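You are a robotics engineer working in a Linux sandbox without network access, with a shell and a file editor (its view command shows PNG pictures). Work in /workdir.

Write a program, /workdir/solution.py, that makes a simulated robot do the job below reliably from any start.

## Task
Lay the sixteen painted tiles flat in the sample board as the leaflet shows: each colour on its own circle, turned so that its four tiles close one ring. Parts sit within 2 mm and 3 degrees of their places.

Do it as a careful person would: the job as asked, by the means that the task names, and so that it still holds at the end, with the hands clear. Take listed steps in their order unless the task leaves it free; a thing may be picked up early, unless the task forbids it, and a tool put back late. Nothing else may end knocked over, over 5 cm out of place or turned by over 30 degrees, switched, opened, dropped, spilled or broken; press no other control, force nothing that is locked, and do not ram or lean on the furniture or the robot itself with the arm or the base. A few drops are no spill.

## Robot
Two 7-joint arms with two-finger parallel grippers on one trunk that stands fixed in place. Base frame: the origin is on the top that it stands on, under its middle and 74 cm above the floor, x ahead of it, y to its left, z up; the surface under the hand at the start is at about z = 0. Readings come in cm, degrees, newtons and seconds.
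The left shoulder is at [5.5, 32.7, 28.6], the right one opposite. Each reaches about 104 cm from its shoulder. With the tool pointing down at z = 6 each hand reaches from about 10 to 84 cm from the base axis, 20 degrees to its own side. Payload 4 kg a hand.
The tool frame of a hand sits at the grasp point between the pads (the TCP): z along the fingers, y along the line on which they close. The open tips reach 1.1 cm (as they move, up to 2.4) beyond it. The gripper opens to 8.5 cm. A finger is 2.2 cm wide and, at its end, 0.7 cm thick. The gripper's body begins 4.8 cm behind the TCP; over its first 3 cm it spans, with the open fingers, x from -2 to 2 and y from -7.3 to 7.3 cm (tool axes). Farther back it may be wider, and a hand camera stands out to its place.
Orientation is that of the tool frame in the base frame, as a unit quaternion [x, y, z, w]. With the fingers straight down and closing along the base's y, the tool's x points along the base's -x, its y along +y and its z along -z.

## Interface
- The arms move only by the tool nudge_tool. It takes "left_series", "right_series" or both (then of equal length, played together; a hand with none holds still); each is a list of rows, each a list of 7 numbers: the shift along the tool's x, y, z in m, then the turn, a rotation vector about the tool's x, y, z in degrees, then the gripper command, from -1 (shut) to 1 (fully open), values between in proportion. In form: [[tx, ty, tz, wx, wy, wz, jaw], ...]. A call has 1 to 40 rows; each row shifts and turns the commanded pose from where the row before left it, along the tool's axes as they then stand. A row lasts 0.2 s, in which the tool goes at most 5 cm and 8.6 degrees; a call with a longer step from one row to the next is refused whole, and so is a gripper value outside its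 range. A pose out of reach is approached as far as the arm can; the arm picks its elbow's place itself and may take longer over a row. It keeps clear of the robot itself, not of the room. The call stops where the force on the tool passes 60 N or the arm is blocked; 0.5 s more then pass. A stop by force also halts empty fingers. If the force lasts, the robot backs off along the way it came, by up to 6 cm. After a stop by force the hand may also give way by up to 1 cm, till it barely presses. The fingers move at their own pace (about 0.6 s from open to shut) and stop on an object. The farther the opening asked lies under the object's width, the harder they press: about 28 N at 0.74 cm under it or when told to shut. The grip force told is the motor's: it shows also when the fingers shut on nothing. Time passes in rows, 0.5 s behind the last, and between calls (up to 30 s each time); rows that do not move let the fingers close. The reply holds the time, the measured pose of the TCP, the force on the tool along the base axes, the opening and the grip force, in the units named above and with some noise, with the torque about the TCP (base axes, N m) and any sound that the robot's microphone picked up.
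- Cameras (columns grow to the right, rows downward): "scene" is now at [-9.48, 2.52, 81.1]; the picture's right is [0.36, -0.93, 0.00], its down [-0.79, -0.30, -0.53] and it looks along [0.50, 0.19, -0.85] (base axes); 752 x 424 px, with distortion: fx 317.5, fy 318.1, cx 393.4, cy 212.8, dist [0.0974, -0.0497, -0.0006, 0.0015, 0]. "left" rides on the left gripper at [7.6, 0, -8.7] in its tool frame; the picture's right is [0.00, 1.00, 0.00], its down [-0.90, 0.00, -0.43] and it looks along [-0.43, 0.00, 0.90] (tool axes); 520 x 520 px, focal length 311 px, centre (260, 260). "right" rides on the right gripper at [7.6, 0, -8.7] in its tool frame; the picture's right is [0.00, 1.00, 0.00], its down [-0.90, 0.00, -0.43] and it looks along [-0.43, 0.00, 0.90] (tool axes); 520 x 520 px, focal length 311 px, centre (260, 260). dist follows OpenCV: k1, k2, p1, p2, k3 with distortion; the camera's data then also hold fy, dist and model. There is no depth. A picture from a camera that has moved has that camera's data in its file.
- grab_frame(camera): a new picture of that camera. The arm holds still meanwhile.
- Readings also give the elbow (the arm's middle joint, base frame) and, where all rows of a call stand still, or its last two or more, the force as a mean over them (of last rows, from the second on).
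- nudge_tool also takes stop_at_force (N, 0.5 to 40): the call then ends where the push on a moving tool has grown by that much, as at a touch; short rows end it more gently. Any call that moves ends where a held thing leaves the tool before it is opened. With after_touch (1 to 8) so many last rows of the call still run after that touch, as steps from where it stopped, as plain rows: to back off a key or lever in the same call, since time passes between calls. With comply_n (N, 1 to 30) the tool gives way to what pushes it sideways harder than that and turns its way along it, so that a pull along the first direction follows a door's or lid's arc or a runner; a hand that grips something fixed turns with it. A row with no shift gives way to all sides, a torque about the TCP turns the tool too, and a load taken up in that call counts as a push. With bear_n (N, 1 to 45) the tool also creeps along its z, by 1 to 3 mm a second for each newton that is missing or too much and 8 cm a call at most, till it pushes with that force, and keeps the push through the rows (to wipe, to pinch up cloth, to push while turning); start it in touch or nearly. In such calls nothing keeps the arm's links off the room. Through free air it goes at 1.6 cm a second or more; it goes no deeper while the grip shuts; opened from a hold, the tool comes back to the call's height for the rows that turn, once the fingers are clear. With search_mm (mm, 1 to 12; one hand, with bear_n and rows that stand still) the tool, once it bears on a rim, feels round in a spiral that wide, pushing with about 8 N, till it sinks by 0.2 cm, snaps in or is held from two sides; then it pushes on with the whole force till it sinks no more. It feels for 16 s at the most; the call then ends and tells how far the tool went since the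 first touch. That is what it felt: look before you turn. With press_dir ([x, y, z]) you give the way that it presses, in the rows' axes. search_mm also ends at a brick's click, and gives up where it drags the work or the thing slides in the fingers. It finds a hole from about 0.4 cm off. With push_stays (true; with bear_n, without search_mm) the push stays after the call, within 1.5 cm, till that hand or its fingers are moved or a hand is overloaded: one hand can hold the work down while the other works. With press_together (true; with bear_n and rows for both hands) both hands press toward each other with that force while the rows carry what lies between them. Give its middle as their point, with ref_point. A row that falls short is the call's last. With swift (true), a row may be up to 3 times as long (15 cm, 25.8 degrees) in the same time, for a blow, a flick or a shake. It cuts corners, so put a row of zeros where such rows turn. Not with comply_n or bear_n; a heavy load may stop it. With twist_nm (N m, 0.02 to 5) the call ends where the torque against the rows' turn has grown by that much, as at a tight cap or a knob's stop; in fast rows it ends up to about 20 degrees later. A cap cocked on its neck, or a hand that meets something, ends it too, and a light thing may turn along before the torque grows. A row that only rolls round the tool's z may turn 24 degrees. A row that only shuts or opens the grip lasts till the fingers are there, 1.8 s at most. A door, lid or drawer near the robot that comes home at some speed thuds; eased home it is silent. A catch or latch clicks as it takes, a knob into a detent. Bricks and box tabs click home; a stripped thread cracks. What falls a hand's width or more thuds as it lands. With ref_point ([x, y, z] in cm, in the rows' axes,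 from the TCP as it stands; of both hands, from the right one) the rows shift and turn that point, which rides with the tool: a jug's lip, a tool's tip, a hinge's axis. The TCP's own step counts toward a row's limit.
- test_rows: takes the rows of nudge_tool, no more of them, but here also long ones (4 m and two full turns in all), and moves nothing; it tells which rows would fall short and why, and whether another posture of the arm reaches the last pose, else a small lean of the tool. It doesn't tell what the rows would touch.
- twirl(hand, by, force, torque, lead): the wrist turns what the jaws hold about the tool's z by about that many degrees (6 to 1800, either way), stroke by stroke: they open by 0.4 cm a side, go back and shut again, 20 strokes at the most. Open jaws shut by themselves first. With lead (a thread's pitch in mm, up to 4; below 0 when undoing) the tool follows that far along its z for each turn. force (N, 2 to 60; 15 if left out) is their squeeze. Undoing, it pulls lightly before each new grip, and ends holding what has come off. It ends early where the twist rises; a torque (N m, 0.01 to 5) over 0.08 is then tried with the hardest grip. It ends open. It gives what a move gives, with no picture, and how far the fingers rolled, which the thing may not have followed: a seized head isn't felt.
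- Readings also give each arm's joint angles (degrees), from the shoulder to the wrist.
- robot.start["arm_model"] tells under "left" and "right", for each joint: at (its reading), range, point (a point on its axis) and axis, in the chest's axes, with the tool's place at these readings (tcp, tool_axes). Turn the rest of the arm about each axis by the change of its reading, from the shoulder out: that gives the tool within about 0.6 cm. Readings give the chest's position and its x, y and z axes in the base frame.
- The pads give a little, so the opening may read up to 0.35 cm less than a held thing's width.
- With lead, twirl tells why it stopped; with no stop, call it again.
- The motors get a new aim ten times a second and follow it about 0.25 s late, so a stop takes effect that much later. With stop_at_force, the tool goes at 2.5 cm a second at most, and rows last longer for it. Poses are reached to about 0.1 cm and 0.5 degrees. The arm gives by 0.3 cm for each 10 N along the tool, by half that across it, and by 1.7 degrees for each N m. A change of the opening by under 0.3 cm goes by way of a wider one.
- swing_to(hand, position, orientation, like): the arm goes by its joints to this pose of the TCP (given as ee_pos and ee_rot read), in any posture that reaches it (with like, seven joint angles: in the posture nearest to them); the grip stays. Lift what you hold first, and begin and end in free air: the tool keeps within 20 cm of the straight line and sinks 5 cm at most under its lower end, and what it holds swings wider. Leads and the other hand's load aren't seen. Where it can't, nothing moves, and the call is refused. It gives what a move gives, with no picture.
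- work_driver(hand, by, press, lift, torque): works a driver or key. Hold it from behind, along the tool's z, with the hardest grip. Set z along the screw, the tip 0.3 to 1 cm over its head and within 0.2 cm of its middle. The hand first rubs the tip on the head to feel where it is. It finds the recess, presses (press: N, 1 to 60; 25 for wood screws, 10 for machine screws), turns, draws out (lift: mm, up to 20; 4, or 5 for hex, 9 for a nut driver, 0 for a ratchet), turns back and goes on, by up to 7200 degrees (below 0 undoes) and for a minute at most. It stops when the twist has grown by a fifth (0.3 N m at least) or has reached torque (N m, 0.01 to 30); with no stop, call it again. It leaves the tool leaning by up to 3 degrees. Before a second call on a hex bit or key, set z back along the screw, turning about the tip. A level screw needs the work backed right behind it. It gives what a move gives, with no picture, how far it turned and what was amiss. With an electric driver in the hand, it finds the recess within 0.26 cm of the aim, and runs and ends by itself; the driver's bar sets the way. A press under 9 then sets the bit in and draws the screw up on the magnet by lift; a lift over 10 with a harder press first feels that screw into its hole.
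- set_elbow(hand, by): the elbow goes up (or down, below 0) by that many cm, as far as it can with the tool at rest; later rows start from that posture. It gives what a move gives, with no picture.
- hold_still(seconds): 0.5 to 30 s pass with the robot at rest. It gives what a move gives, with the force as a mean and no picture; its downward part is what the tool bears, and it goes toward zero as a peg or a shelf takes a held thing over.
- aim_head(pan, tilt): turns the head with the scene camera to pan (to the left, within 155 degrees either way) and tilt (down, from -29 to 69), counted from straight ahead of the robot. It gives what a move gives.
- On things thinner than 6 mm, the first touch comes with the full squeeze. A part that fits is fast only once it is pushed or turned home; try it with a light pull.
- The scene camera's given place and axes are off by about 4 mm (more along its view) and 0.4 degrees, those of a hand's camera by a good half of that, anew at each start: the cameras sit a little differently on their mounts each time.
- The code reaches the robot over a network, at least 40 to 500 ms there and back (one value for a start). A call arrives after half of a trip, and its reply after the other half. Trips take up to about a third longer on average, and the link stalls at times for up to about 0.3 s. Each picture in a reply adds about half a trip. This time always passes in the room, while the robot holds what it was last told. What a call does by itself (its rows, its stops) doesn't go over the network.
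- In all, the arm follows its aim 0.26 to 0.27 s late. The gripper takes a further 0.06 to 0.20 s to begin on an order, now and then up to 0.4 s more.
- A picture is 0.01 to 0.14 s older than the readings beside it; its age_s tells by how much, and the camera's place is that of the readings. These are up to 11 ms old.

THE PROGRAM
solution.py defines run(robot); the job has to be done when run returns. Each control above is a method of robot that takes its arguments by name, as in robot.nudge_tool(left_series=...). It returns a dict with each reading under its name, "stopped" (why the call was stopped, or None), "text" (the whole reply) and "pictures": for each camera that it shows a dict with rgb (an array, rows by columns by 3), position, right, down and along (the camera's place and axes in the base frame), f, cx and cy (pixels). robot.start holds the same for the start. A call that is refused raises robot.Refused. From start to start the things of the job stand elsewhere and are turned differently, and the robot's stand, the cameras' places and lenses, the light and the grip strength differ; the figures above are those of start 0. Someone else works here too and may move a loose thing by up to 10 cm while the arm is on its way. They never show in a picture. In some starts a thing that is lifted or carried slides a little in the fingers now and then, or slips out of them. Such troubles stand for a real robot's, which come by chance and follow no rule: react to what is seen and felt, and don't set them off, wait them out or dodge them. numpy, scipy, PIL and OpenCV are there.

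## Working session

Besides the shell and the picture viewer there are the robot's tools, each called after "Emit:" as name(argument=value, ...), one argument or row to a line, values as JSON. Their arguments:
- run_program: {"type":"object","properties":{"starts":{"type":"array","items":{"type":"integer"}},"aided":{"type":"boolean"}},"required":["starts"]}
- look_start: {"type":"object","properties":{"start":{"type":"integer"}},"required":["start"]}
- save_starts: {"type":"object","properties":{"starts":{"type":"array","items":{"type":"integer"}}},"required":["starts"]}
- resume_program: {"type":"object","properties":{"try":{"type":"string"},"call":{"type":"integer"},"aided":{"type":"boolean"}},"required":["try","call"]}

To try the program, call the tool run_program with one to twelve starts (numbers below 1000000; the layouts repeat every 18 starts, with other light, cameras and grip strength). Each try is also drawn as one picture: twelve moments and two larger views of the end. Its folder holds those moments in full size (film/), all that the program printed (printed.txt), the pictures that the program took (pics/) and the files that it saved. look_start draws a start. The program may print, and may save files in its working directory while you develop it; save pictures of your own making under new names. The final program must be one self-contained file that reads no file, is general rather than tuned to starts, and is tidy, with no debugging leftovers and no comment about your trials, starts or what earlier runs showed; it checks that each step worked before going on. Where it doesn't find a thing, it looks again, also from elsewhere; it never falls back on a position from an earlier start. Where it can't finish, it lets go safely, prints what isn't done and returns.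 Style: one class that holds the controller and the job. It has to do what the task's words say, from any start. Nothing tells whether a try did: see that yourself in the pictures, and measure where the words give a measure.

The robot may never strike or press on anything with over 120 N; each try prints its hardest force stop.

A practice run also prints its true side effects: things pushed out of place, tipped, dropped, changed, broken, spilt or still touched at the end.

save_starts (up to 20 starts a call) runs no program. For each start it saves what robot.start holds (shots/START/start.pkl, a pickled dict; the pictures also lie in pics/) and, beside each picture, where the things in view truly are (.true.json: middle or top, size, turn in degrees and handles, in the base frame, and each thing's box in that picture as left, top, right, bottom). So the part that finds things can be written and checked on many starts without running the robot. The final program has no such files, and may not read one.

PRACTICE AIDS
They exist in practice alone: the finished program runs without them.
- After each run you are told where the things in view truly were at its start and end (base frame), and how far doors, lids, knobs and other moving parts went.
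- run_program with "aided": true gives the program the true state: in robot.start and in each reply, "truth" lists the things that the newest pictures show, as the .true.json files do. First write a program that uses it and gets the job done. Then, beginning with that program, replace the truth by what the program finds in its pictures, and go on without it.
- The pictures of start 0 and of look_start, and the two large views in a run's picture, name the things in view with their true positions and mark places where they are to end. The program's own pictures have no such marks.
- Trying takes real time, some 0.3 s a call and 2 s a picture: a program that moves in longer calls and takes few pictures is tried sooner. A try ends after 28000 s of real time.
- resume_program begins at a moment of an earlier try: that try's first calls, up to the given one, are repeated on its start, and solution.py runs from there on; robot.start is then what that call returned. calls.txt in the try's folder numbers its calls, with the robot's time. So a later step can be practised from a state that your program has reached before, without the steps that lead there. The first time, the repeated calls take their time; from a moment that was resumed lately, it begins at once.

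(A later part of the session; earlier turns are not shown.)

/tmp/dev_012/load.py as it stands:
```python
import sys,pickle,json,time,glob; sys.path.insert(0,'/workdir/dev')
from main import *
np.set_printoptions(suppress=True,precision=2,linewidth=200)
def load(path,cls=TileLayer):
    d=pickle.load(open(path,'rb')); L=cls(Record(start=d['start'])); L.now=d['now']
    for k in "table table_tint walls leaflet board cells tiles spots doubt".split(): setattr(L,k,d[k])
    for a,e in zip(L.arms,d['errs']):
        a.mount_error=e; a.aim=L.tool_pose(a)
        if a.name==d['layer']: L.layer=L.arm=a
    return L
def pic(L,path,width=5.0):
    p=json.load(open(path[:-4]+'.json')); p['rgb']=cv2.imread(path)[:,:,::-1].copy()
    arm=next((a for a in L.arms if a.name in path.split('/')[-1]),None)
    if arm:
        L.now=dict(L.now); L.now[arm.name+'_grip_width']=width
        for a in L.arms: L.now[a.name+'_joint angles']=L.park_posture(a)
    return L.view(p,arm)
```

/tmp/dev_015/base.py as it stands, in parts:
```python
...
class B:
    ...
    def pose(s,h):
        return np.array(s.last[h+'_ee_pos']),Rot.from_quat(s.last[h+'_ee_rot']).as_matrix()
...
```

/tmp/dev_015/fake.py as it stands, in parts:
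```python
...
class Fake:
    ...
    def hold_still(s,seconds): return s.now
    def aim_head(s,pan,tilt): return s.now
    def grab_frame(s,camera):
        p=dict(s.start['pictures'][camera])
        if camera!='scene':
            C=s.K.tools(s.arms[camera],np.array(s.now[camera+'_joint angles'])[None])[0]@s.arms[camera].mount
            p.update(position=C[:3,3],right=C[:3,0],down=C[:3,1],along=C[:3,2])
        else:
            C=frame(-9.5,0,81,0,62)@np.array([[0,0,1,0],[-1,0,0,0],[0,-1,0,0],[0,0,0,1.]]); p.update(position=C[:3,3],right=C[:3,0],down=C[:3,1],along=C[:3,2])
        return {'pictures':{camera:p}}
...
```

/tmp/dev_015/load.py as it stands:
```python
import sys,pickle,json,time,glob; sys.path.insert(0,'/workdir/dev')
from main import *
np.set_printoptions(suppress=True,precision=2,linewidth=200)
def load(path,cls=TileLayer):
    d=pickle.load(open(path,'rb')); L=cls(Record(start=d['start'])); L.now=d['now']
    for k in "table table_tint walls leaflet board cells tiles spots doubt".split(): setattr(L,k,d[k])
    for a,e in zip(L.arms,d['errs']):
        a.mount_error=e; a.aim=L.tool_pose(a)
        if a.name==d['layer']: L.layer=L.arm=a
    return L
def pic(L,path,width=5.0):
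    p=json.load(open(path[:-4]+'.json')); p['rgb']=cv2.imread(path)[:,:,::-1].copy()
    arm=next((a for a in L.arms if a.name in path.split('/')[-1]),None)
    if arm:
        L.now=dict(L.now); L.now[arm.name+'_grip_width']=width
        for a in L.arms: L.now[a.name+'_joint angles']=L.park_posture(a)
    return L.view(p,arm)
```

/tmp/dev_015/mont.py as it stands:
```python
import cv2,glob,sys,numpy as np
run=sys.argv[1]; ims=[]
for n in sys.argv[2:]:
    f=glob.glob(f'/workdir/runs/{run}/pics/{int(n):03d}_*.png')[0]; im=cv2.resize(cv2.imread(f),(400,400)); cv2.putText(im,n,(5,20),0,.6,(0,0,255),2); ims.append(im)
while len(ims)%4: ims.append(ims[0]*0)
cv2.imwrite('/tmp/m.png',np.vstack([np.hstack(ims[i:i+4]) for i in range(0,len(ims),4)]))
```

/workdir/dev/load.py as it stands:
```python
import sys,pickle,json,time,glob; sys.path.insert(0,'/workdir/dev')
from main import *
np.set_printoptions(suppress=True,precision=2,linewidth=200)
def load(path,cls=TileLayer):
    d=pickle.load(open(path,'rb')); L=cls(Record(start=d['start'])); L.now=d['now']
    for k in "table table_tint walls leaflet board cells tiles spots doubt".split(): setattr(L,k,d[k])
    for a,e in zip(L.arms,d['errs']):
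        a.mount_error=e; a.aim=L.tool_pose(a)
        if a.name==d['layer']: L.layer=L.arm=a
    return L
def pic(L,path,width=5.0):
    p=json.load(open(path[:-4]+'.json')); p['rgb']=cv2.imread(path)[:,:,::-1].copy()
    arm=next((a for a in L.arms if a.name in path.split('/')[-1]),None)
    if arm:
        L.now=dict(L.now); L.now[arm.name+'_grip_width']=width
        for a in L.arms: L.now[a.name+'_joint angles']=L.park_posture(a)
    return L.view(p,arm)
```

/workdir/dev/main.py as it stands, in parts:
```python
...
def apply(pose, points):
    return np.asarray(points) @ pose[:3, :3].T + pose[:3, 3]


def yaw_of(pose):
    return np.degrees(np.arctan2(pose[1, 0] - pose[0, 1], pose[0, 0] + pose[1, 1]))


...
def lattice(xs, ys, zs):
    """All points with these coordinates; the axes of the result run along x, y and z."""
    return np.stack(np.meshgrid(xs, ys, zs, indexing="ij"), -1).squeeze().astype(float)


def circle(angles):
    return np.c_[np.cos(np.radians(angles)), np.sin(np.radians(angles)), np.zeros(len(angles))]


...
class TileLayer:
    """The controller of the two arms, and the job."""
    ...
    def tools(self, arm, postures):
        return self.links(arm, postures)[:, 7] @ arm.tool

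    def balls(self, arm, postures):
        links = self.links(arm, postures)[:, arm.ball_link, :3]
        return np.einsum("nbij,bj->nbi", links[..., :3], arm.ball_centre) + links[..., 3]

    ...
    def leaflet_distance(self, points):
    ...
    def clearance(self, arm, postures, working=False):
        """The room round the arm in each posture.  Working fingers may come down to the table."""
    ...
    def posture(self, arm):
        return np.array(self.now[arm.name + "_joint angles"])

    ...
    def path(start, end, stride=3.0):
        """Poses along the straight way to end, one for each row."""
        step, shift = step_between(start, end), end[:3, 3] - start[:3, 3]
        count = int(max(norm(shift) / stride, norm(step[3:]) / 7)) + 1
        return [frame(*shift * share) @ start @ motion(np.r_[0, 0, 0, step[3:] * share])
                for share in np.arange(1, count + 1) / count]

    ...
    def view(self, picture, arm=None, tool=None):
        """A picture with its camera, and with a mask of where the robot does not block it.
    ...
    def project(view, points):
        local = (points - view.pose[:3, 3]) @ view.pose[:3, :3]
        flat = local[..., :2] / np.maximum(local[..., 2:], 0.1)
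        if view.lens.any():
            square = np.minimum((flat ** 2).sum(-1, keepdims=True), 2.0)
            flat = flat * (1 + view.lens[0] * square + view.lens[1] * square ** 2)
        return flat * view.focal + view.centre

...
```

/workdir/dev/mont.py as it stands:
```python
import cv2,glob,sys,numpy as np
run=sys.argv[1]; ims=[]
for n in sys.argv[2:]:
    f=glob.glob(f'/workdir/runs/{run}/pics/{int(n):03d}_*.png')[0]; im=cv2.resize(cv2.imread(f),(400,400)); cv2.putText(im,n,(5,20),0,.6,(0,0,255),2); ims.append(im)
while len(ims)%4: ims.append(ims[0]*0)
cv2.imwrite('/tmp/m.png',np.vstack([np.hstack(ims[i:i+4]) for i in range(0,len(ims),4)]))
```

View /workdir/runs/017_start10/film.png

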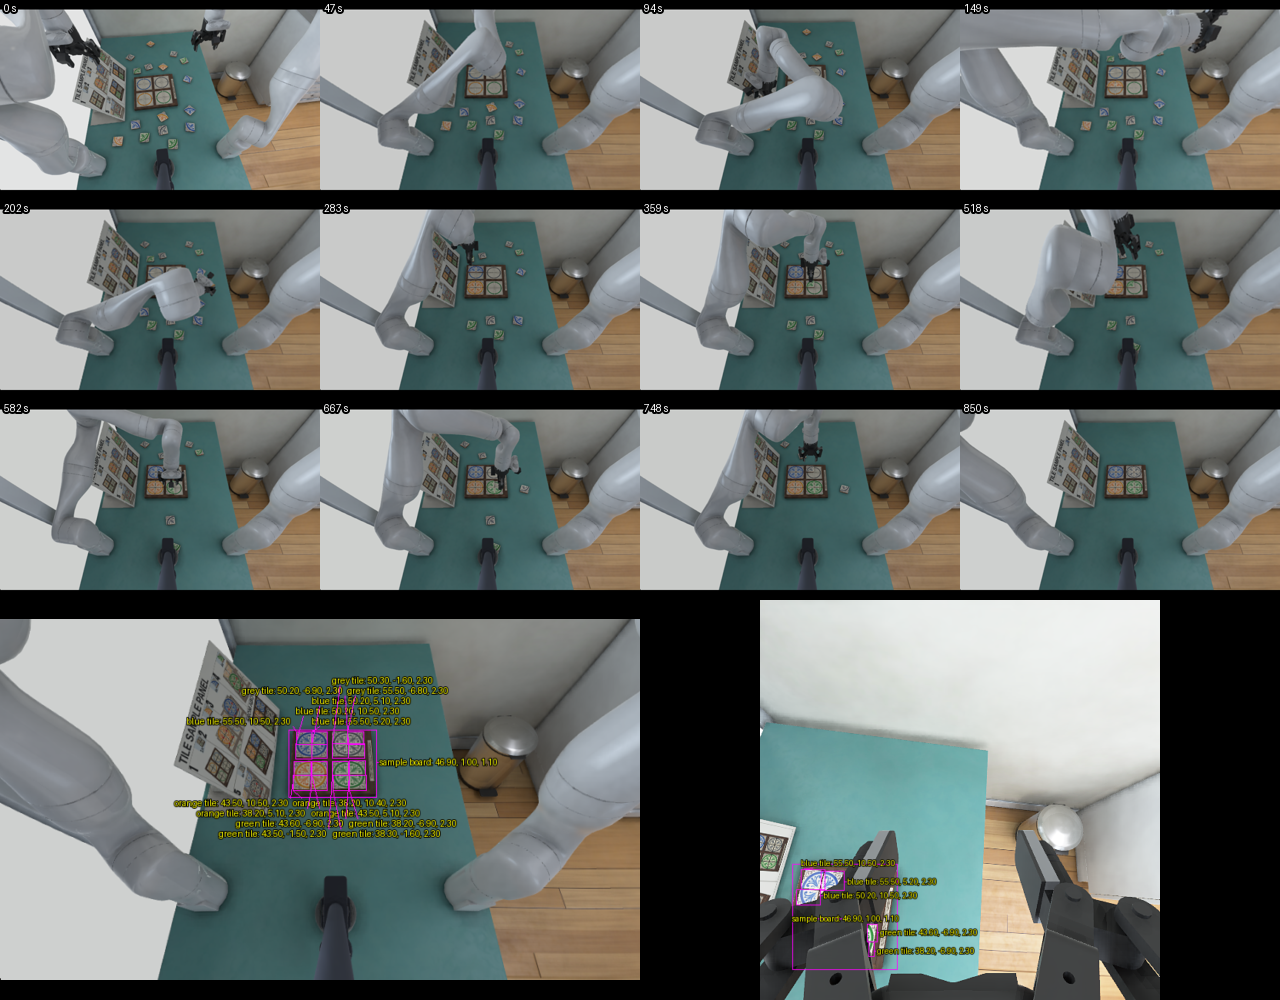

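```bash
cd /workdir; cat > /tmp/t1.py <<'EOF'
import sys; sys.path.insert(0,'/workdir/dev')
from load import *
L=load('runs/017_start10/end.pkl'); a=L.arms[1]; print(a.name, L.leaflet[:3,3], yaw_of(L.leaflet), L.walls, L.table.pose[:3,3], L.table.half)
q0=np.array([36,36,1,62,-5,82,93.]); q1=np.array([-2,6,-22,104,-17,74,114.])
for s in (0.5,0.6,.7,.8,0.9,1,1.1,1.3,1.6):
    q=q0+(q1-q0)*s
    B=L.balls(a,q[None])[0]; d=L.leaflet_distance(B)-a.ball_radius; i=d.argmin()
    f,g=a.ball_pairs; own=norm(B[f]-B[g],axis=1)-a.ball_radius[f]-a.ball_radius[g]
    print(s,q,L.tools(a,q[None])[0][:3,3],'leaflet',d.min().round(1),i,B[i],'own',own.min().round(1),'room',L.clearance(a,q[None]))
EOF
python3 /tmp/t1.py; python3 dev/mont.py 017_start10 229 231 233 235; cat runs/017_start10/printed.txt; grep -n -B2 -A3 "^205 " runs/017_start10/calls.txt
```

```text
left [50.  19.5  0. ] 0.0 (array([-42.3, -62.8]), array([42.3, 62.8])) [47.   0.5  0. ] [40.  60.5]
0.5 [ 17.   21.  -10.5  83.  -11.   78.  103.5] [43.04  7.76 30.59] leaflet 15.6 6 [ 8.54 32.22 35.51] own 21.7 room [4.98]
0.6 [ 13.2  18.  -12.8  87.2 -12.2  77.2 105.6] [41.17  9.22 30.93] leaflet 15.9 6 [ 8.23 32.48 35.64] own 20.7 room [4.72]
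0.7 [  9.4  15.  -15.1  91.4 -13.4  76.4 107.7] [39.21 10.55 31.13] leaflet 16.3 6 [ 7.89 32.69 35.75] own 19.6 room [4.39]
0.8 [  5.6  12.  -17.4  95.6 -14.6  75.6 109.8] [37.16 11.77 31.16] leaflet 16.4 4 [ 6.23 35.39 28.6 ] own 18.5 room [3.44]
0.9 [  1.8   9.  -19.7  99.8 -15.8  74.8 111.9] [35.04 12.87 31.01] leaflet 15.6 30 [32.24 17.37 36.26] own 17.4 room [2.78]
1 [ -2.   6. -22. 104. -17.  74. 114.] [32.88 13.87 30.67] leaflet 14.5 30 [30.08 18.41 35.89] own 16.2 room [2.41]
1.1 [ -5.8   3.  -24.3 108.2 -18.2  73.2 116.1] [30.69 14.78 30.13] leaflet 13.4 30 [27.89 19.33 35.35] own 15.0 room [2.34]
1.3 [-13.4  -3.  -28.9 116.6 -20.6  71.6 120.3] [26.3  16.37 28.47] leaflet 12.0 30 [23.47 20.86 33.72] own 12.4 room [3.08]
1.6 [-24.8 -12.  -35.8 129.2 -24.2  69.2 126.6] [19.78 18.45 24.65] leaflet 9.9 27 [24.   24.59 35.46] own 5.2 room [3.62]
The green tile is not in the fingers; looking for it.
Trouble: the left arm was stopped: stopped (left hand): the arm was blocked; the commanded pose is now the measured one.
All sixteen tiles are laid.
16 laid 1099 s real 190 s cpu
203-203 444.6 s swing_to
204-204 444.8 s grab_frame
205:205 449.9 s swing_to
206-206 456.6 s swing_to
207-207 457.8 s aim_head
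208-208 457.9 s grab_frame
```

```bash
cd /workdir; cat > solution.py <<'EOF'
import numpy as np, pickle
from scipy.spatial.transform import Rotation
def run(robot):
    print(robot.start["text"][:1500])
    robot.grab_frame(camera="scene"); robot.grab_frame(camera="left"); robot.grab_frame(camera="right")
    r=robot.hold_still(seconds=2); print(r["text"][:900])
    robot.aim_head(pan=70,tilt=30); robot.grab_frame(camera="scene")
    robot.aim_head(pan=70,tilt=60); robot.grab_frame(camera="scene")
EOF
```

```text
(no output)
```

Emit:
resume_program(
  try="017_start10",
  call=205,
)

```text
start 10: the program ran to its end; ended at 453 s after 8 calls; force stops 0; side effects: none; picture: runs/018_start10/film.png
truly, at the start (base frame, cm): sample board middle [46.9, 1.0, 1.1], turned 0.0 degrees; orange tile middle [93.8, 0.7, 0.5], turned 133.0 degrees; orange tile middle [28.0, -2.3, 0.5], turned -65.0 degrees; orange tile middle [16.7, 23.3, 0.5], turned 85.0 degrees; orange tile middle [67.9, -6.8, 0.5], turned -52.0 degrees; blue tile middle [25.1, 13.8, 0.5], turned -86.0 degrees; blue tile middle [30.3, -19.2, 0.5], turned -52.0 degrees; blue tile middle [19.6, -17.1, 0.5], turned 78.0 degrees; blue tile middle [54.2, -22.5, 0.5], turned -123.0 degrees; green tile middle [71.9, -23.2, 0.5], turned -165.0 degrees; green tile middle [11.4, -6.1, 0.5], turned 174.0 degrees; green tile middle [16.8, 9.0, 0.5], turned 173.0 degrees; green tile middle [66.2, 12.3, 0.5], turned 2.0 degrees; grey tile middle [80.5, 17.2, 0.5], turned 55.0 degrees; grey tile middle [69.2, 3.9, 0.5], turned 15.0 degrees; grey tile middle [80.1, -16.4, 0.5], turned 161.0 degrees
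truly, at the end (base frame, cm): sample board middle [46.9, 1.0, 1.1], turned 0.0 degrees; orange tile middle [38.2, 10.5, 2.3], turned 90.0 degrees; orange tile middle [43.5, 5.1, 2.3], turned -90.0 degrees; orange tile middle [38.2, 5.1, 2.3], turned 180.0 degrees; orange tile middle [43.5, 10.4, 2.3], turned 0.0 degrees; blue tile middle [55.5, 5.2, 2.3], turned -90.0 degrees; blue tile middle [55.5, 10.5, 2.3], turned 0.0 degrees; blue tile middle [50.2, 10.4, 2.3], turned 91.0 degrees; blue tile middle [50.2, 5.2, 2.3], turned -180.0 degrees; green tile middle [71.9, -23.2, 0.5], turned -165.0 degrees; green tile middle [4.3, -3.5, 0.5], turned 160.0 degrees; green tile middle [16.8, 9.0, 0.5], turned 173.0 degrees; green tile middle [43.6, -1.5, 2.3], turned 1.0 degrees; grey tile middle [80.5, 17.2, 0.5], turned 55.0 degrees; grey tile middle [69.2, 3.9, 0.5], turned 15.0 degrees; grey tile middle [80.1, -16.4, 0.5], turned 161.0 degrees
clock: 445.8
left_ee_pos: [32.39, 14.23, 30.13]
left_ee_rot: [-0.432, 0.886, -0.093, -0.141]
left_contact_force: [-0.2, -0.3, -0.3]
left_ft_torque: [-0.01, 0.03, 0.04]
left_grip_width: 6.14
left_gripper_force: 0.0
left_joint angles: [-2.2, 6.1, -21.4, 105.2, -17.6, 73.9, 114.5]
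left_elbow: [10.44, 33.78, 70.47]
right_ee_pos: [58.61, -24.06, 67.27]
right_ee_rot: [0.923, 0.059, 0.378, 0.038]
right_contact_force: [-0.4, 0.2, 0.5]
right_ft_torque: [-0.02, 0.0, 0.02]
right_grip_width: 8.54
right_gripper_force: 0.0
right_joint angles: [38.0, 10.6, 32.2, 42.4, 1.8, 84.5, -0.7]
right_elbow: [12.81, -28.44, 69.81]
the left upper arm leant on something, up to 24 N
chest position: [0.0, -0.01, 28.58]
chest axes: [[1.0, 0.0, -0.0001], [0.0, 1.0, 0.0003], [0.0001, -0.0003, 1.0]]
head pan, tilt: [0.0, 62.0]
stops so far: 1
stopped (left hand): the arm was blocked; the commanded pose is now the measured one
clock: 449.2
left_ee_pos: [32.29, 14.22, 30.09]
left_ee_rot: [-0.432, 0.886, -0.093, -0.141]
left_contact_force: [-0.5, -0.1, 0.4]
left_mean force: [0.05, -0.02, -0.04]
left_ft_torque: [-0.02, 0.03, 0.01]
left_grip_width: 6.14
left_gripper_force: 0.1
left_joint angles: [-2.2, 6.0, -21.5, 105.3, -17.6, 73.9, 114.5]
left_elbow: [10.14, 33.99, 70.58]
right_ee_pos: [58.61, -24.08, 67.27]
right_ee_rot: [0.923, 0.059, 0.378, 0.038]
right_contact_force: [0.2, -0.1, -0.6]
right_mean force: [-0.12, 0.04, -0.14]
right_ft_torque: [0.0, -0.02, 0.02]
right_grip_width: 8.54
right_gripper_force: 0.0
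right_joint angles: [38.0, 10.6, 32.2, 42.5, 1.8, 84.5, -0.7]
right_elbow: [12.81, -28.44, 69.81]
the left upper arm leant on something, up to 19 N
chest position: [0.0, -0.0, 28.58]
chest axes: [[1.0, 0.0, -0.0001], [0.0, 1.0, 0.0002], [0.0001, -0.0002, 1.0]]
head pan, tilt: [0.0, 62.0]
stops so far: 1
```

```bash
cd /workdir; ls runs/018_start10/pics | tail -14; python3 - <<'EOF'
import cv2,glob,numpy as np
fs=sorted(glob.glob('/workdir/runs/018_start10/pics/*scene.png'))[-3:]
print(fs)
ims=[cv2.imread(f) for f in fs]+[cv2.imread('/workdir/runs/017_start10/pics/000_scene.png')]
cv2.imwrite('/tmp/m.png',np.vstack([np.hstack(ims[:2]),np.hstack(ims[2:])]))
EOF
```

```text
244_scene.json
244_scene.png
245_left.json
245_left.png
246_right.json
246_right.png
249_scene.json
249_scene.png
251_scene.json
251_scene.png
['/workdir/runs/018_start10/pics/244_scene.png', '/workdir/runs/018_start10/pics/249_scene.png', '/workdir/runs/018_start10/pics/251_scene.png']
```

View /tmp/m.png

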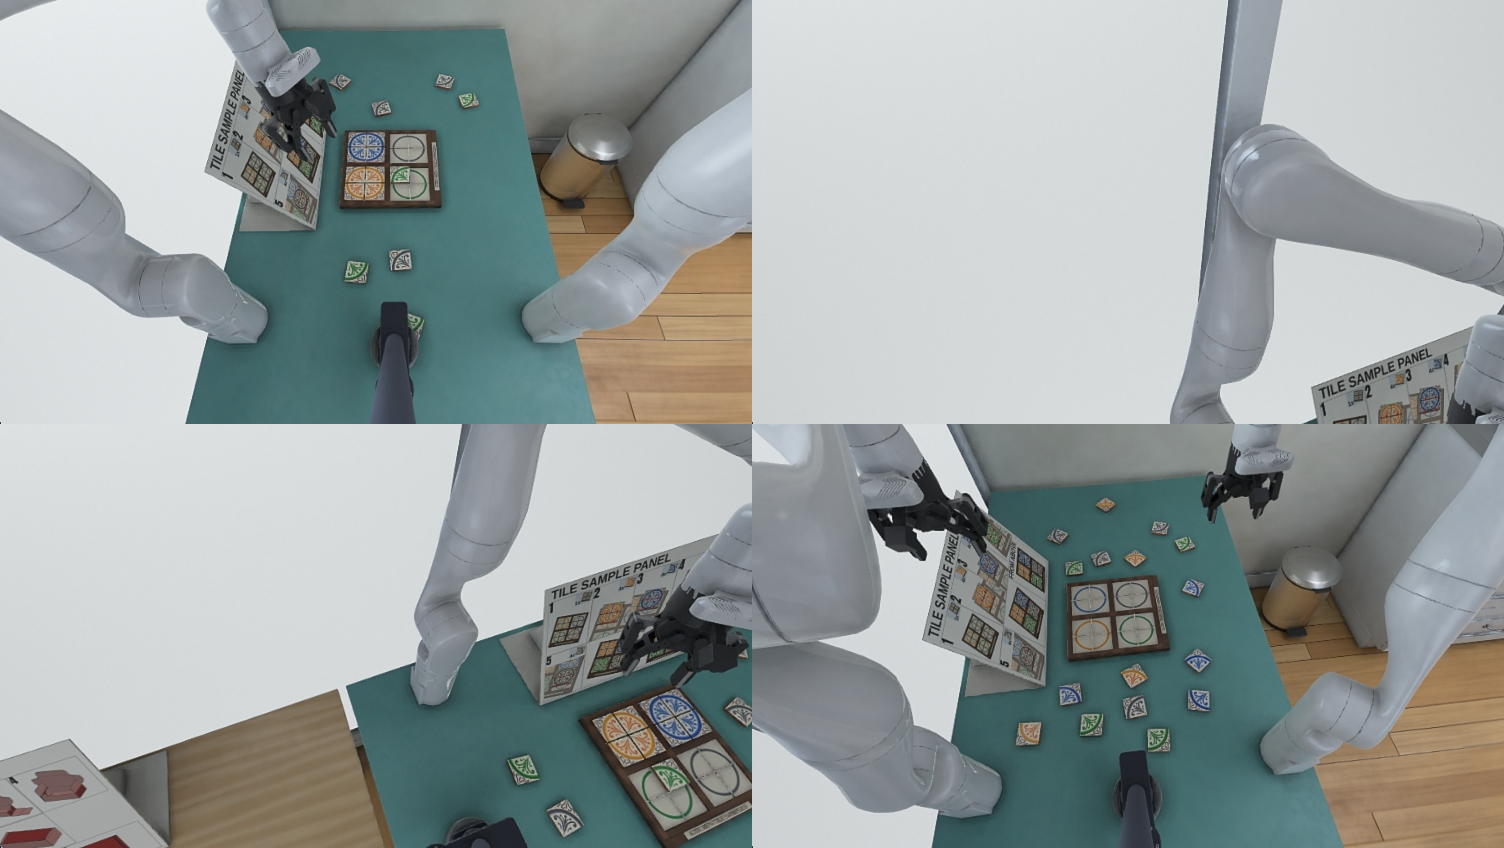

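```bash
cd /workdir; cat > /tmp/t2.py <<'EOF'
import sys; sys.path.insert(0,'/workdir/dev')
from load import *
L=load('runs/017_start10/end.pkl'); a=L.arms[1]
q=np.array([-2.2, 6.0, -21.5, 105.3, -17.6, 73.9, 114.5])
B=L.balls(a,q[None])[0]
for b,r,l in list(zip(B,a.ball_radius,a.ball_link))[:17]: print(l,b,r,'ymax',round(b[1]+r,1))
p=json.load(open('runs/018_start10/pics/249_scene.json')); im=cv2.imread('runs/018_start10/pics/249_scene.png'); p['rgb']=im[:,:,::-1]
v=L.view(p); print(v.pose[:3,3])
for b,r in list(zip(B,a.ball_radius))[:17]:
    u=L.project(v,b); d=norm(b-v.pose[:3,3]); cv2.circle(im,tuple(np.int32(u)),int(r/(inv(v.pose)@np.r_[b,1])[2]*v.focal[0]),(0,0,255),1)
for x in range(0,25,2):
    pts=L.project(v,np.array([[x,40.5,z] for z in range(60,100,2)])); cv2.polylines(im,[np.int32(pts)],False,(255,0,0) if x%10 else (0,255,0),1)
cv2.imwrite('/tmp/m.png',cv2.resize(im[:,350:],None,fx=2.5,fy=2.5))
EOF
python3 /tmp/t2.py; grep -l "leant" runs/*/printed.txt runs/*/*.txt 2>/dev/null | head; ls shots
```

```text
0 [ 6. 33.  4.] 4.9 ymax 37.9
0 [ 6. 33. 11.] 4.9 ymax 37.9
1 [ 6. 33. 17.] 4.9 ymax 37.9
1 [ 6. 33. 23.] 5.2 ymax 38.2
1 [ 5.91 35.4  28.6 ] 5.2 ymax 40.6
1 [ 6.09 30.6  28.6 ] 5.2 ymax 35.8
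2 [ 6.78 33.03 35.96] 5.6 ymax 38.6
2 [ 7.4  33.05 41.93] 5.0 ymax 38.1
2 [ 8.03 33.08 47.89] 4.9 ymax 38.0
3 [ 8.22 33.17 53.91] 4.9 ymax 38.1
3 [ 8.85 33.19 59.87] 5.0 ymax 38.2
3 [ 9.37 33.21 64.85] 5.4 ymax 38.6
3 [10.69 35.31 70.43] 5.1 ymax 40.4
3 [ 9.24 31.16 70.6 ] 5.1 ymax 36.3
4 [15.54 31.2  68.21] 5.2 ymax 36.4
4 [20.8  29.28 66.07] 4.6 ymax 33.9
4 [26.07 27.36 63.94] 4.1 ymax 31.5
[-12.85   8.58  85.08]
runs/003_start2/printed.txt
runs/018_start10/printed.txt
runs/003_start2/printed.txt
runs/018_start10/printed.txt
0
1
10
11
12
13
14
15
16
17
2
3
4
5
6
7
8
9
```

View /tmp/m.png

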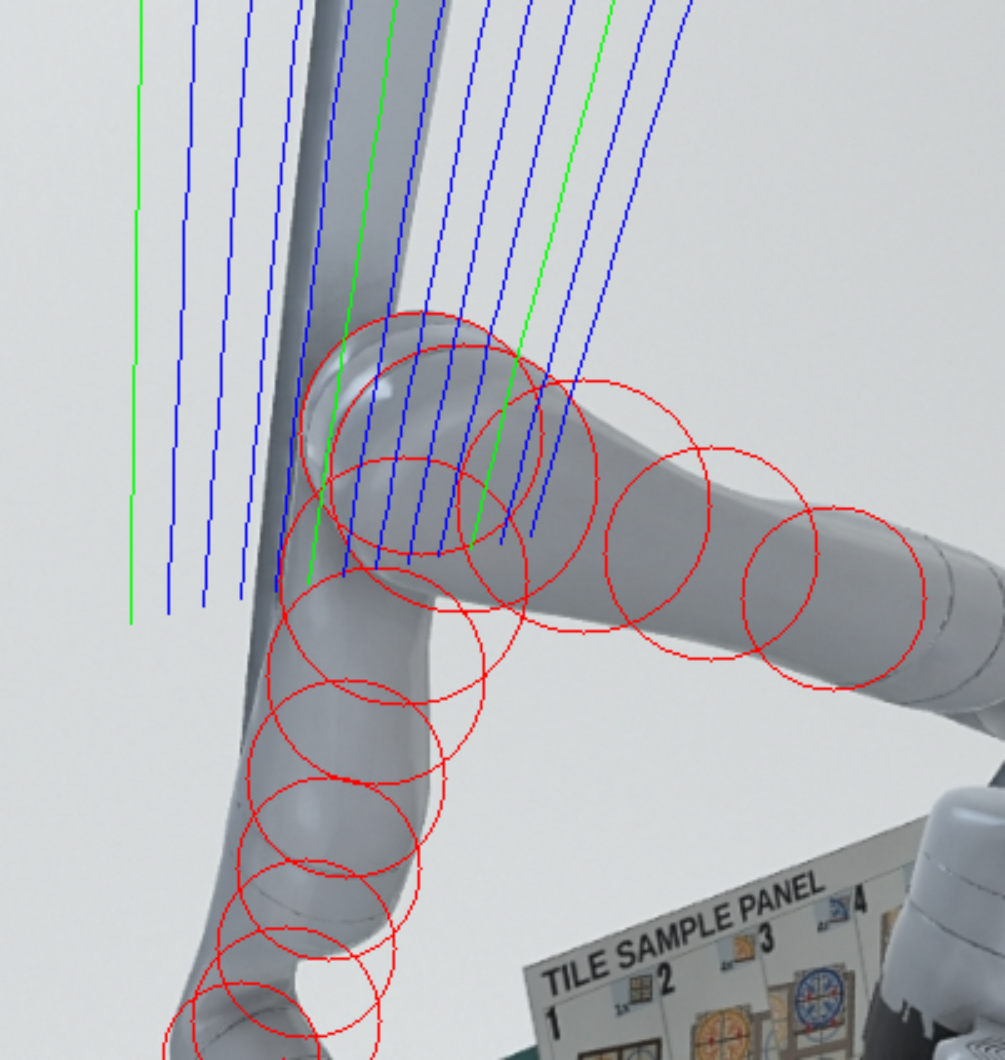

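```bash
cd /workdir; for s in 7 8 9 10 11; do cp runs/017_start$s/survey.pkl lay/$s.pkl; done; cat > /tmp/t3.py <<'EOF'
import sys; sys.path.insert(0,'/workdir/dev')
from load import *
for s in range(18):
    st=pickle.load(open(f'shots/{s}/start.pkl','rb')); L=TileLayer(Record(start=st))
    for a in L.arms:
        q=L.posture(a); B=L.balls(a,q[None])[0]; m=a.ball_link>1
        print(s,a.name,(q*a.signs).round(),'sh',a.shoulder[:2],'elbow',st[a.name+'_elbow'],'model',B[12:14].mean(0),'out',(abs(B[m,1])+a.ball_radius[m]).max().round(1))
print(a.limits,a.signs)
EOF
python3 /tmp/t3.py; cat dev/t_route.py; grep -B12 -A3 leant runs/003_start2/printed.txt | cut -c1-200
```

```text
0 right [ -10.   17.   45.   86.  -12.   82. -144.] sh [  6.   -33.01] elbow [17.72, -35.82, 69.01] model [ 17.55 -35.38  69.03] out 42.3
0 left [ 118.  -31.  -84.  112.  -32.   74. -136.] sh [ 6.   32.99] elbow [15.36, 12.54, 64.22] model [15.68 12.44 64.08] out 40.7
1 right [   6.   24.   32.   92.  -14.   68. -139.] sh [  6.   -33.02] elbow [22.84, -31.8, 67.04] model [ 22.36 -31.51  67.37] out 38.3
1 left [ 107.  -38.  -77.   93.  -37.   95. -151.] sh [ 6.   32.98] elbow [12.73, 7.31, 61.19] model [12.92  6.91 60.97] out 34.2
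2 right [  47.   21.   -0.   74.   -0.   85. -133.] sh [  6.01 -32.99] elbow [16.9, -22.22, 68.12] model [ 16.29 -22.04  67.93] out 36.7
2 left [ -20.   19.   56.   91.  -16.   78. -143.] sh [ 6.01 33.01] elbow [19.42, 28.85, 68.18] model [19.83 28.4  68.12] out 54.1
3 right [ -29.   26.   55.   92.  -22.   73. -150.] sh [  6.01 -32.98] elbow [21.69, -42.35, 66.34] model [ 21.44 -42.    66.73] out 49.0
3 left [ 137.  -53.  -83.   91.  -53.   95. -128.] sh [ 6.01 33.02] elbow [30.54, 9.03, 53.24] model [30.6   8.84 52.81] out 40.7
4 right [ -11.   20.   46.   94.  -15.   73. -142.] sh [  5.98 -32.99] elbow [19.12, -36.44, 68.39] model [ 19.01 -35.82  68.54] out 42.7
4 left [ 102.  -33.  -66.   90.  -31.  102. -148.] sh [ 5.98 33.01] elbow [10.12, 10.02, 63.49] model [10.29  9.5  63.28] out 34.7
5 right [ -26.   32.   67.   81.  -30.   86. -141.] sh [  5.99 -32.99] elbow [25.22, -43.58, 64.51] model [ 24.95 -43.2   64.8 ] out 49.8
5 left [ 121.  -44.  -73.  112.  -42.   85. -122.] sh [ 5.99 33.01] elbow [20.51, 7.13, 58.71] model [20.7   7.   58.31] out 40.7
6 right [ -20.   31.   56.   83.  -26.   80. -143.] sh [  6.   -32.99] elbow [25.45, -40.95, 64.88] model [ 25.33 -40.47  65.26] out 47.2
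6 left [ 137.  -47.  -85.   86.  -48.   97. -133.] sh [ 6.   33.01] elbow [28.27, 10.56, 56.84] model [28.59 10.62 56.24] out 40.7
7 right [ -40.   35.   64.   91.  -32.   74. -151.] sh [  6.01 -33.  ] elbow [23.72, -48.85, 63.59] model [ 23.4  -48.23  63.81] out 55.1
7 left [  96.  -23.  -75.   90.  -23.   96. -160.] sh [ 6.01 33.  ] elbow [6.76, 15.83, 66.98] model [ 6.88 15.3  66.82] out 35.7
8 right [ -30.   33.   69.   86.  -31.   82. -140.] sh [  5.99 -32.99] elbow [25.09, -45.28, 64.35] model [ 24.66 -44.81  64.46] out 51.5
8 left [  94.  -20.  -77.   90.  -20.   94. -164.] sh [ 5.99 33.01] elbow [6.06, 17.31, 67.6] model [ 6.21 17.16 67.63] out 36.0
9 right [ -10.   18.   45.   91.  -13.   76. -144.] sh [  5.99 -33.01] elbow [18.38, -35.96, 68.63] model [ 18.11 -35.51  68.85] out 42.4
9 left [ -29.   30.   46.   87.  -22.   72. -160.] sh [ 5.99 32.99] elbow [24.82, 23.01, 64.68] model [25.15 22.74 64.67] out 40.1
10 right [ -36.   34.   77.   85.  -33.   87. -139.] sh [  6. -33.] elbow [24.15, -47.28, 63.44] model [ 23.98 -46.94  64.06] out 53.5
10 left [  94.  -20.  -78.   90.  -20.   94. -164.] sh [ 6. 33.] elbow [6.1, 17.95, 67.87] model [ 6.14 17.42 67.74] out 36.1
11 right [ -40.   39.   83.   92.  -39.   84. -134.] sh [  6.   -32.99] elbow [25.15, -50.7, 61.55] model [ 25.18 -50.31  61.87] out 56.7
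11 left [  94.  -20.  -78.   90.  -20.   94. -165.] sh [ 6.   33.01] elbow [5.9, 17.9, 68.14] model [ 6.08 17.57 67.79] out 36.1
12 right [ -44.   35.   84.   88.  -35.   88. -139.] sh [  6.01 -33.01] elbow [22.59, -50.08, 63.26] model [ 22.11 -49.75  63.75] out 56.2
12 left [  94.  -20.  -78.   90.  -19.   94. -165.] sh [ 6.01 32.99] elbow [6.09, 18.19, 67.87] model [ 6.07 17.75 67.87] out 36.1
13 right [ -31.   22.   72.   88.  -21.   85. -138.] sh [  6.   -32.99] elbow [18.0, -41.6, 67.94] model [ 17.95 -41.18  68.15] out 47.9
13 left [ 121.  -43.  -74.  112.  -42.   85. -122.] sh [ 6.   33.01] elbow [20.09, 7.21, 58.67] model [20.6   7.06 58.41] out 40.7
14 right [ -27.   31.   64.   84.  -28.   82. -143.] sh [  6.   -33.01] elbow [24.21, -43.45, 65.29] model [ 24.07 -43.04  65.3 ] out 49.8
14 left [ 102.  -33.  -66.   90.  -31.  102. -148.] sh [ 6.   32.99] elbow [9.87, 9.74, 63.37] model [10.31  9.48 63.28] out 34.6
15 right [  43.   22.    3.   88.   -1.   69. -133.] sh [  6.   -32.99] elbow [17.84, -22.54, 67.54] model [ 17.62 -22.01  67.55] out 36.6
15 left [-117.  -44.   71.   96.   41.   98.  134.] sh [ 6.   33.01] elbow [19.49, 58.06, 59.62] model [19.65 57.75 59.85] out 63.9
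16 right [ -22.   33.   62.   83.  -29.   81. -140.] sh [  6.01 -33.01] elbow [26.79, -41.79, 64.02] model [ 26.31 -41.84  64.44] out 48.5
16 left [  94.  -20.  -77.   90.  -20.   94. -164.] sh [ 6.01 32.99] elbow [6.13, 17.71, 67.89] model [ 6.23 17.14 67.63] out 36.0
17 right [ -22.   33.   62.   83.  -29.   82. -140.] sh [  5.99 -33.  ] elbow [26.34, -42.39, 64.16] model [ 26.03 -41.94  64.55] out 48.6
17 left [ 102.  -33.  -66.   90.  -31.  102. -148.] sh [ 5.99 33.  ] elbow [10.04, 9.82, 63.62] model [10.3   9.49 63.28] out 34.6
[[-175.  175.]
 [-126.  126.]
 [-175.  175.]
 [   2.  145.]
 [-175.  175.]
 [-117.  117.]
 [-175.  175.]] [-1.  1.  1.  1.  1.  1.  1.]
from load import *
rng=np.random.default_rng(5)
for p in sys.argv[1:]:
    L=load(p); L.now=dict(L.now)
    for arm in L.arms:
        L.arm=arm
        for a in L.arms: L.now[a.name+'_joint angles']=L.park_posture(a)
        Q=[]
        while len(Q)<60:
            s=L.spots[rng.integers(len(L.spots))]
            if norm(s-L.board[:3,3])>56: continue
            if rng.random()<.3: T=L.viewpoint(arm,s,*rng.uniform((0,0,26),(360,65,38)))
            else: T=L.backed_off(frame(*s,rng.uniform(0,360))@L.grip(0,rng.choice([0,0,0,15,-15,30,45]),PLAIN))
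            q=L.clear_postures(arm,T)[0]
            if len(q): Q.append(q[rng.integers(len(q))])
        Q[0]=np.array(L.robot.start[arm.name+'_joint angles']); Q[0]=L.converge(arm,Q[:1][0][None],raised(L.tools(arm,Q[0][None])[0],15),8)[0][0]
        for i in range(1,60,6): Q[i]=L.park_posture(arm)
        res=[]
        for a,b in zip(Q,Q[1:]):
            L.now[arm.name+'_joint angles']=a; t=time.time(); r=next((r for _ in range(3) if (r:=L.route(arm,b)) is not None),None)
            res.append((r is None,time.time()-t,0 if r is None else len(r),0 if r is None else abs(np.diff([a,*r],axis=0)).max(1).sum()/abs(a-b).max()))
            if r is None: print('  fail',a.round(),b.round(),L.clearance(arm,np.array([a,b])))
        res=np.array(res,float); print(p,arm.name,'fails',res[:,0].sum(),'cpu',res[:,1].mean().round(2),res[:,1].max().round(1),'legs',res[:,2].mean().round(1),res[:,2].max(),'detour',res[:,3].mean().round(2),flush=True)
left_grip_width: 8.49
left_gripper_force: 0.0
left_joint angles: [20.5, 18.9, 55.8, 91.2, -15.9, 78.3, -142.9]
left_elbow: [19.42, 28.85, 68.18]
right_ee_pos: [25.29, -17.97, 25.16]
right_ee_rot: [0.258, 0.735, 0.211, -0.59]
right_contact_force: [0.5, -0.3, 0.2]
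right_ft_torque: [-0.02, -0.01, 0.04]
right_grip_width: 8.51
right_gripper_force: 0.0
right_joint angles: [-19.1, 44.7, -20.0, 109.5, -29.1, 94.0, 154.3]
right_elbow: [33.85, -43.04, 58.63]
the right upper arm leant on something, up to 15 N
chest position: [0.01, 0.02, 28.59]
chest axes: [[1.0, 0.0, -0.0001], [0.0, 1.0, -0.0002], [0.0001, 0.0002, 1.0]]
head pan, tilt: [0.0, 68.8]
```

```bash
cd /workdir; cat > /tmp/t4.py <<'EOF'
import sys; sys.path.insert(0,'/workdir/dev')
from load import *
for p in sorted(glob.glob('lay/*.pkl'))+sorted(glob.glob('runs/01[24]_*/survey.pkl')):
    L=load(p); c=apply(L.table.pose,lattice([-1,1],[-1,1],[0]).reshape(-1,3)*[*L.table.half,0])
    print(p,'x',np.sort(c[:,0]),'y',np.sort(c[:,1]),'board',L.board[:2,3])
EOF
python3 /tmp/t4.py; python3 - <<'EOF'
import cv2,glob,numpy as np
ims=[cv2.resize(cv2.imread(glob.glob(f'/workdir/shots/{s}/pics/*scene.png')[0]),None,fx=.66,fy=.66) for s in (2,15,9,12,14,16)]
cv2.imwrite('/tmp/m.png',np.vstack([np.hstack(ims[:3]),np.hstack(ims[3:])]))
EOF
```

```text
lay/0.pkl x [-13.5 -13.5 108.5 108.5] y [-39.5 -39.5  40.5  40.5] board [45.97  2.52]
lay/1.pkl x [-14.5 -14.5 105.5 105.5] y [-38.5 -38.5  41.5  41.5] board [45.45  3.05]
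lay/10.pkl x [-13.5 -13.5 107.5 107.5] y [-39.5 -39.5  40.5  40.5] board [46.83  1.77]
lay/11.pkl x [-13.5 -13.5 107.5 107.5] y [-39.5 -39.5  40.5  40.5] board [45.22  2.32]
lay/13.pkl x [-13.5 -13.5 105.5 105.5] y [-39.5 -39.5  40.5  40.5] board [46.05 -3.71]
lay/15.pkl x [-9.5 -9.5 70.5 70.5] y [-46.5 -46.5  72.5  72.5] board [24.86 13.23]
lay/2.pkl x [-9.77 -8.48 70.52 71.82] y [-46.36 -45.49  74.45  75.31] board [29.38 15.52]
lay/3.pkl x [-13.21 -12.5  105.26 105.98] y [-39.55 -38.49  40.52  41.57] board [47.59  4.46]
lay/4.pkl x [-13.5 -13.5 106.5 106.5] y [-38.5 -38.5  40.5  40.5] board [45.77  3.41]
lay/5.pkl x [-13.5 -13.5 106.5 106.5] y [-39.5 -39.5  41.5  41.5] board [46.27  4.92]
lay/6.pkl x [-13.72 -12.94 105.9  106.68] y [-39.78 -38.62  40.48  41.65] board [44.45  5.93]
lay/7.pkl x [-14.5 -14.5 105.5 105.5] y [-38.5 -38.5  40.5  40.5] board [45.84  2.71]
lay/8.pkl x [-13.5 -13.5 105.5 105.5] y [-39.5 -39.5  39.5  39.5] board [44.5   2.91]
lay/9.pkl x [ -9.5  -9.5 109.5 109.5] y [-38.5 -38.5  41.5  41.5] board [51.03  2.59]
runs/012_start1/survey.pkl x [-14.5 -14.5 105.5 105.5] y [-38.5 -38.5  41.5  41.5] board [45.45  3.05]
runs/012_start2/survey.pkl x [-9.77 -8.48 70.52 71.82] y [-46.36 -45.49  74.45  75.31] board [29.38 15.52]
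runs/012_start3/survey.pkl x [-13.21 -12.5  105.26 105.98] y [-39.55 -38.49  40.52  41.57] board [47.59  4.46]
runs/012_start4/survey.pkl x [-13.5 -13.5 106.5 106.5] y [-38.5 -38.5  40.5  40.5] board [45.77  3.41]
runs/014_start13/survey.pkl x [-13.5 -13.5 105.5 105.5] y [-39.5 -39.5  40.5  40.5] board [46.06 -3.72]
runs/014_start15/survey.pkl x [-9.5 -9.5 70.5 70.5] y [-46.5 -46.5  72.5  72.5] board [24.86 13.23]
runs/014_start5/survey.pkl x [-13.5 -13.5 106.5 106.5] y [-39.5 -39.5  41.5  41.5] board [46.27  4.92]
runs/014_start6/survey.pkl x [-13.72 -12.94 105.9  106.68] y [-39.78 -38.62  40.48  41.65] board [44.45  5.93]
```

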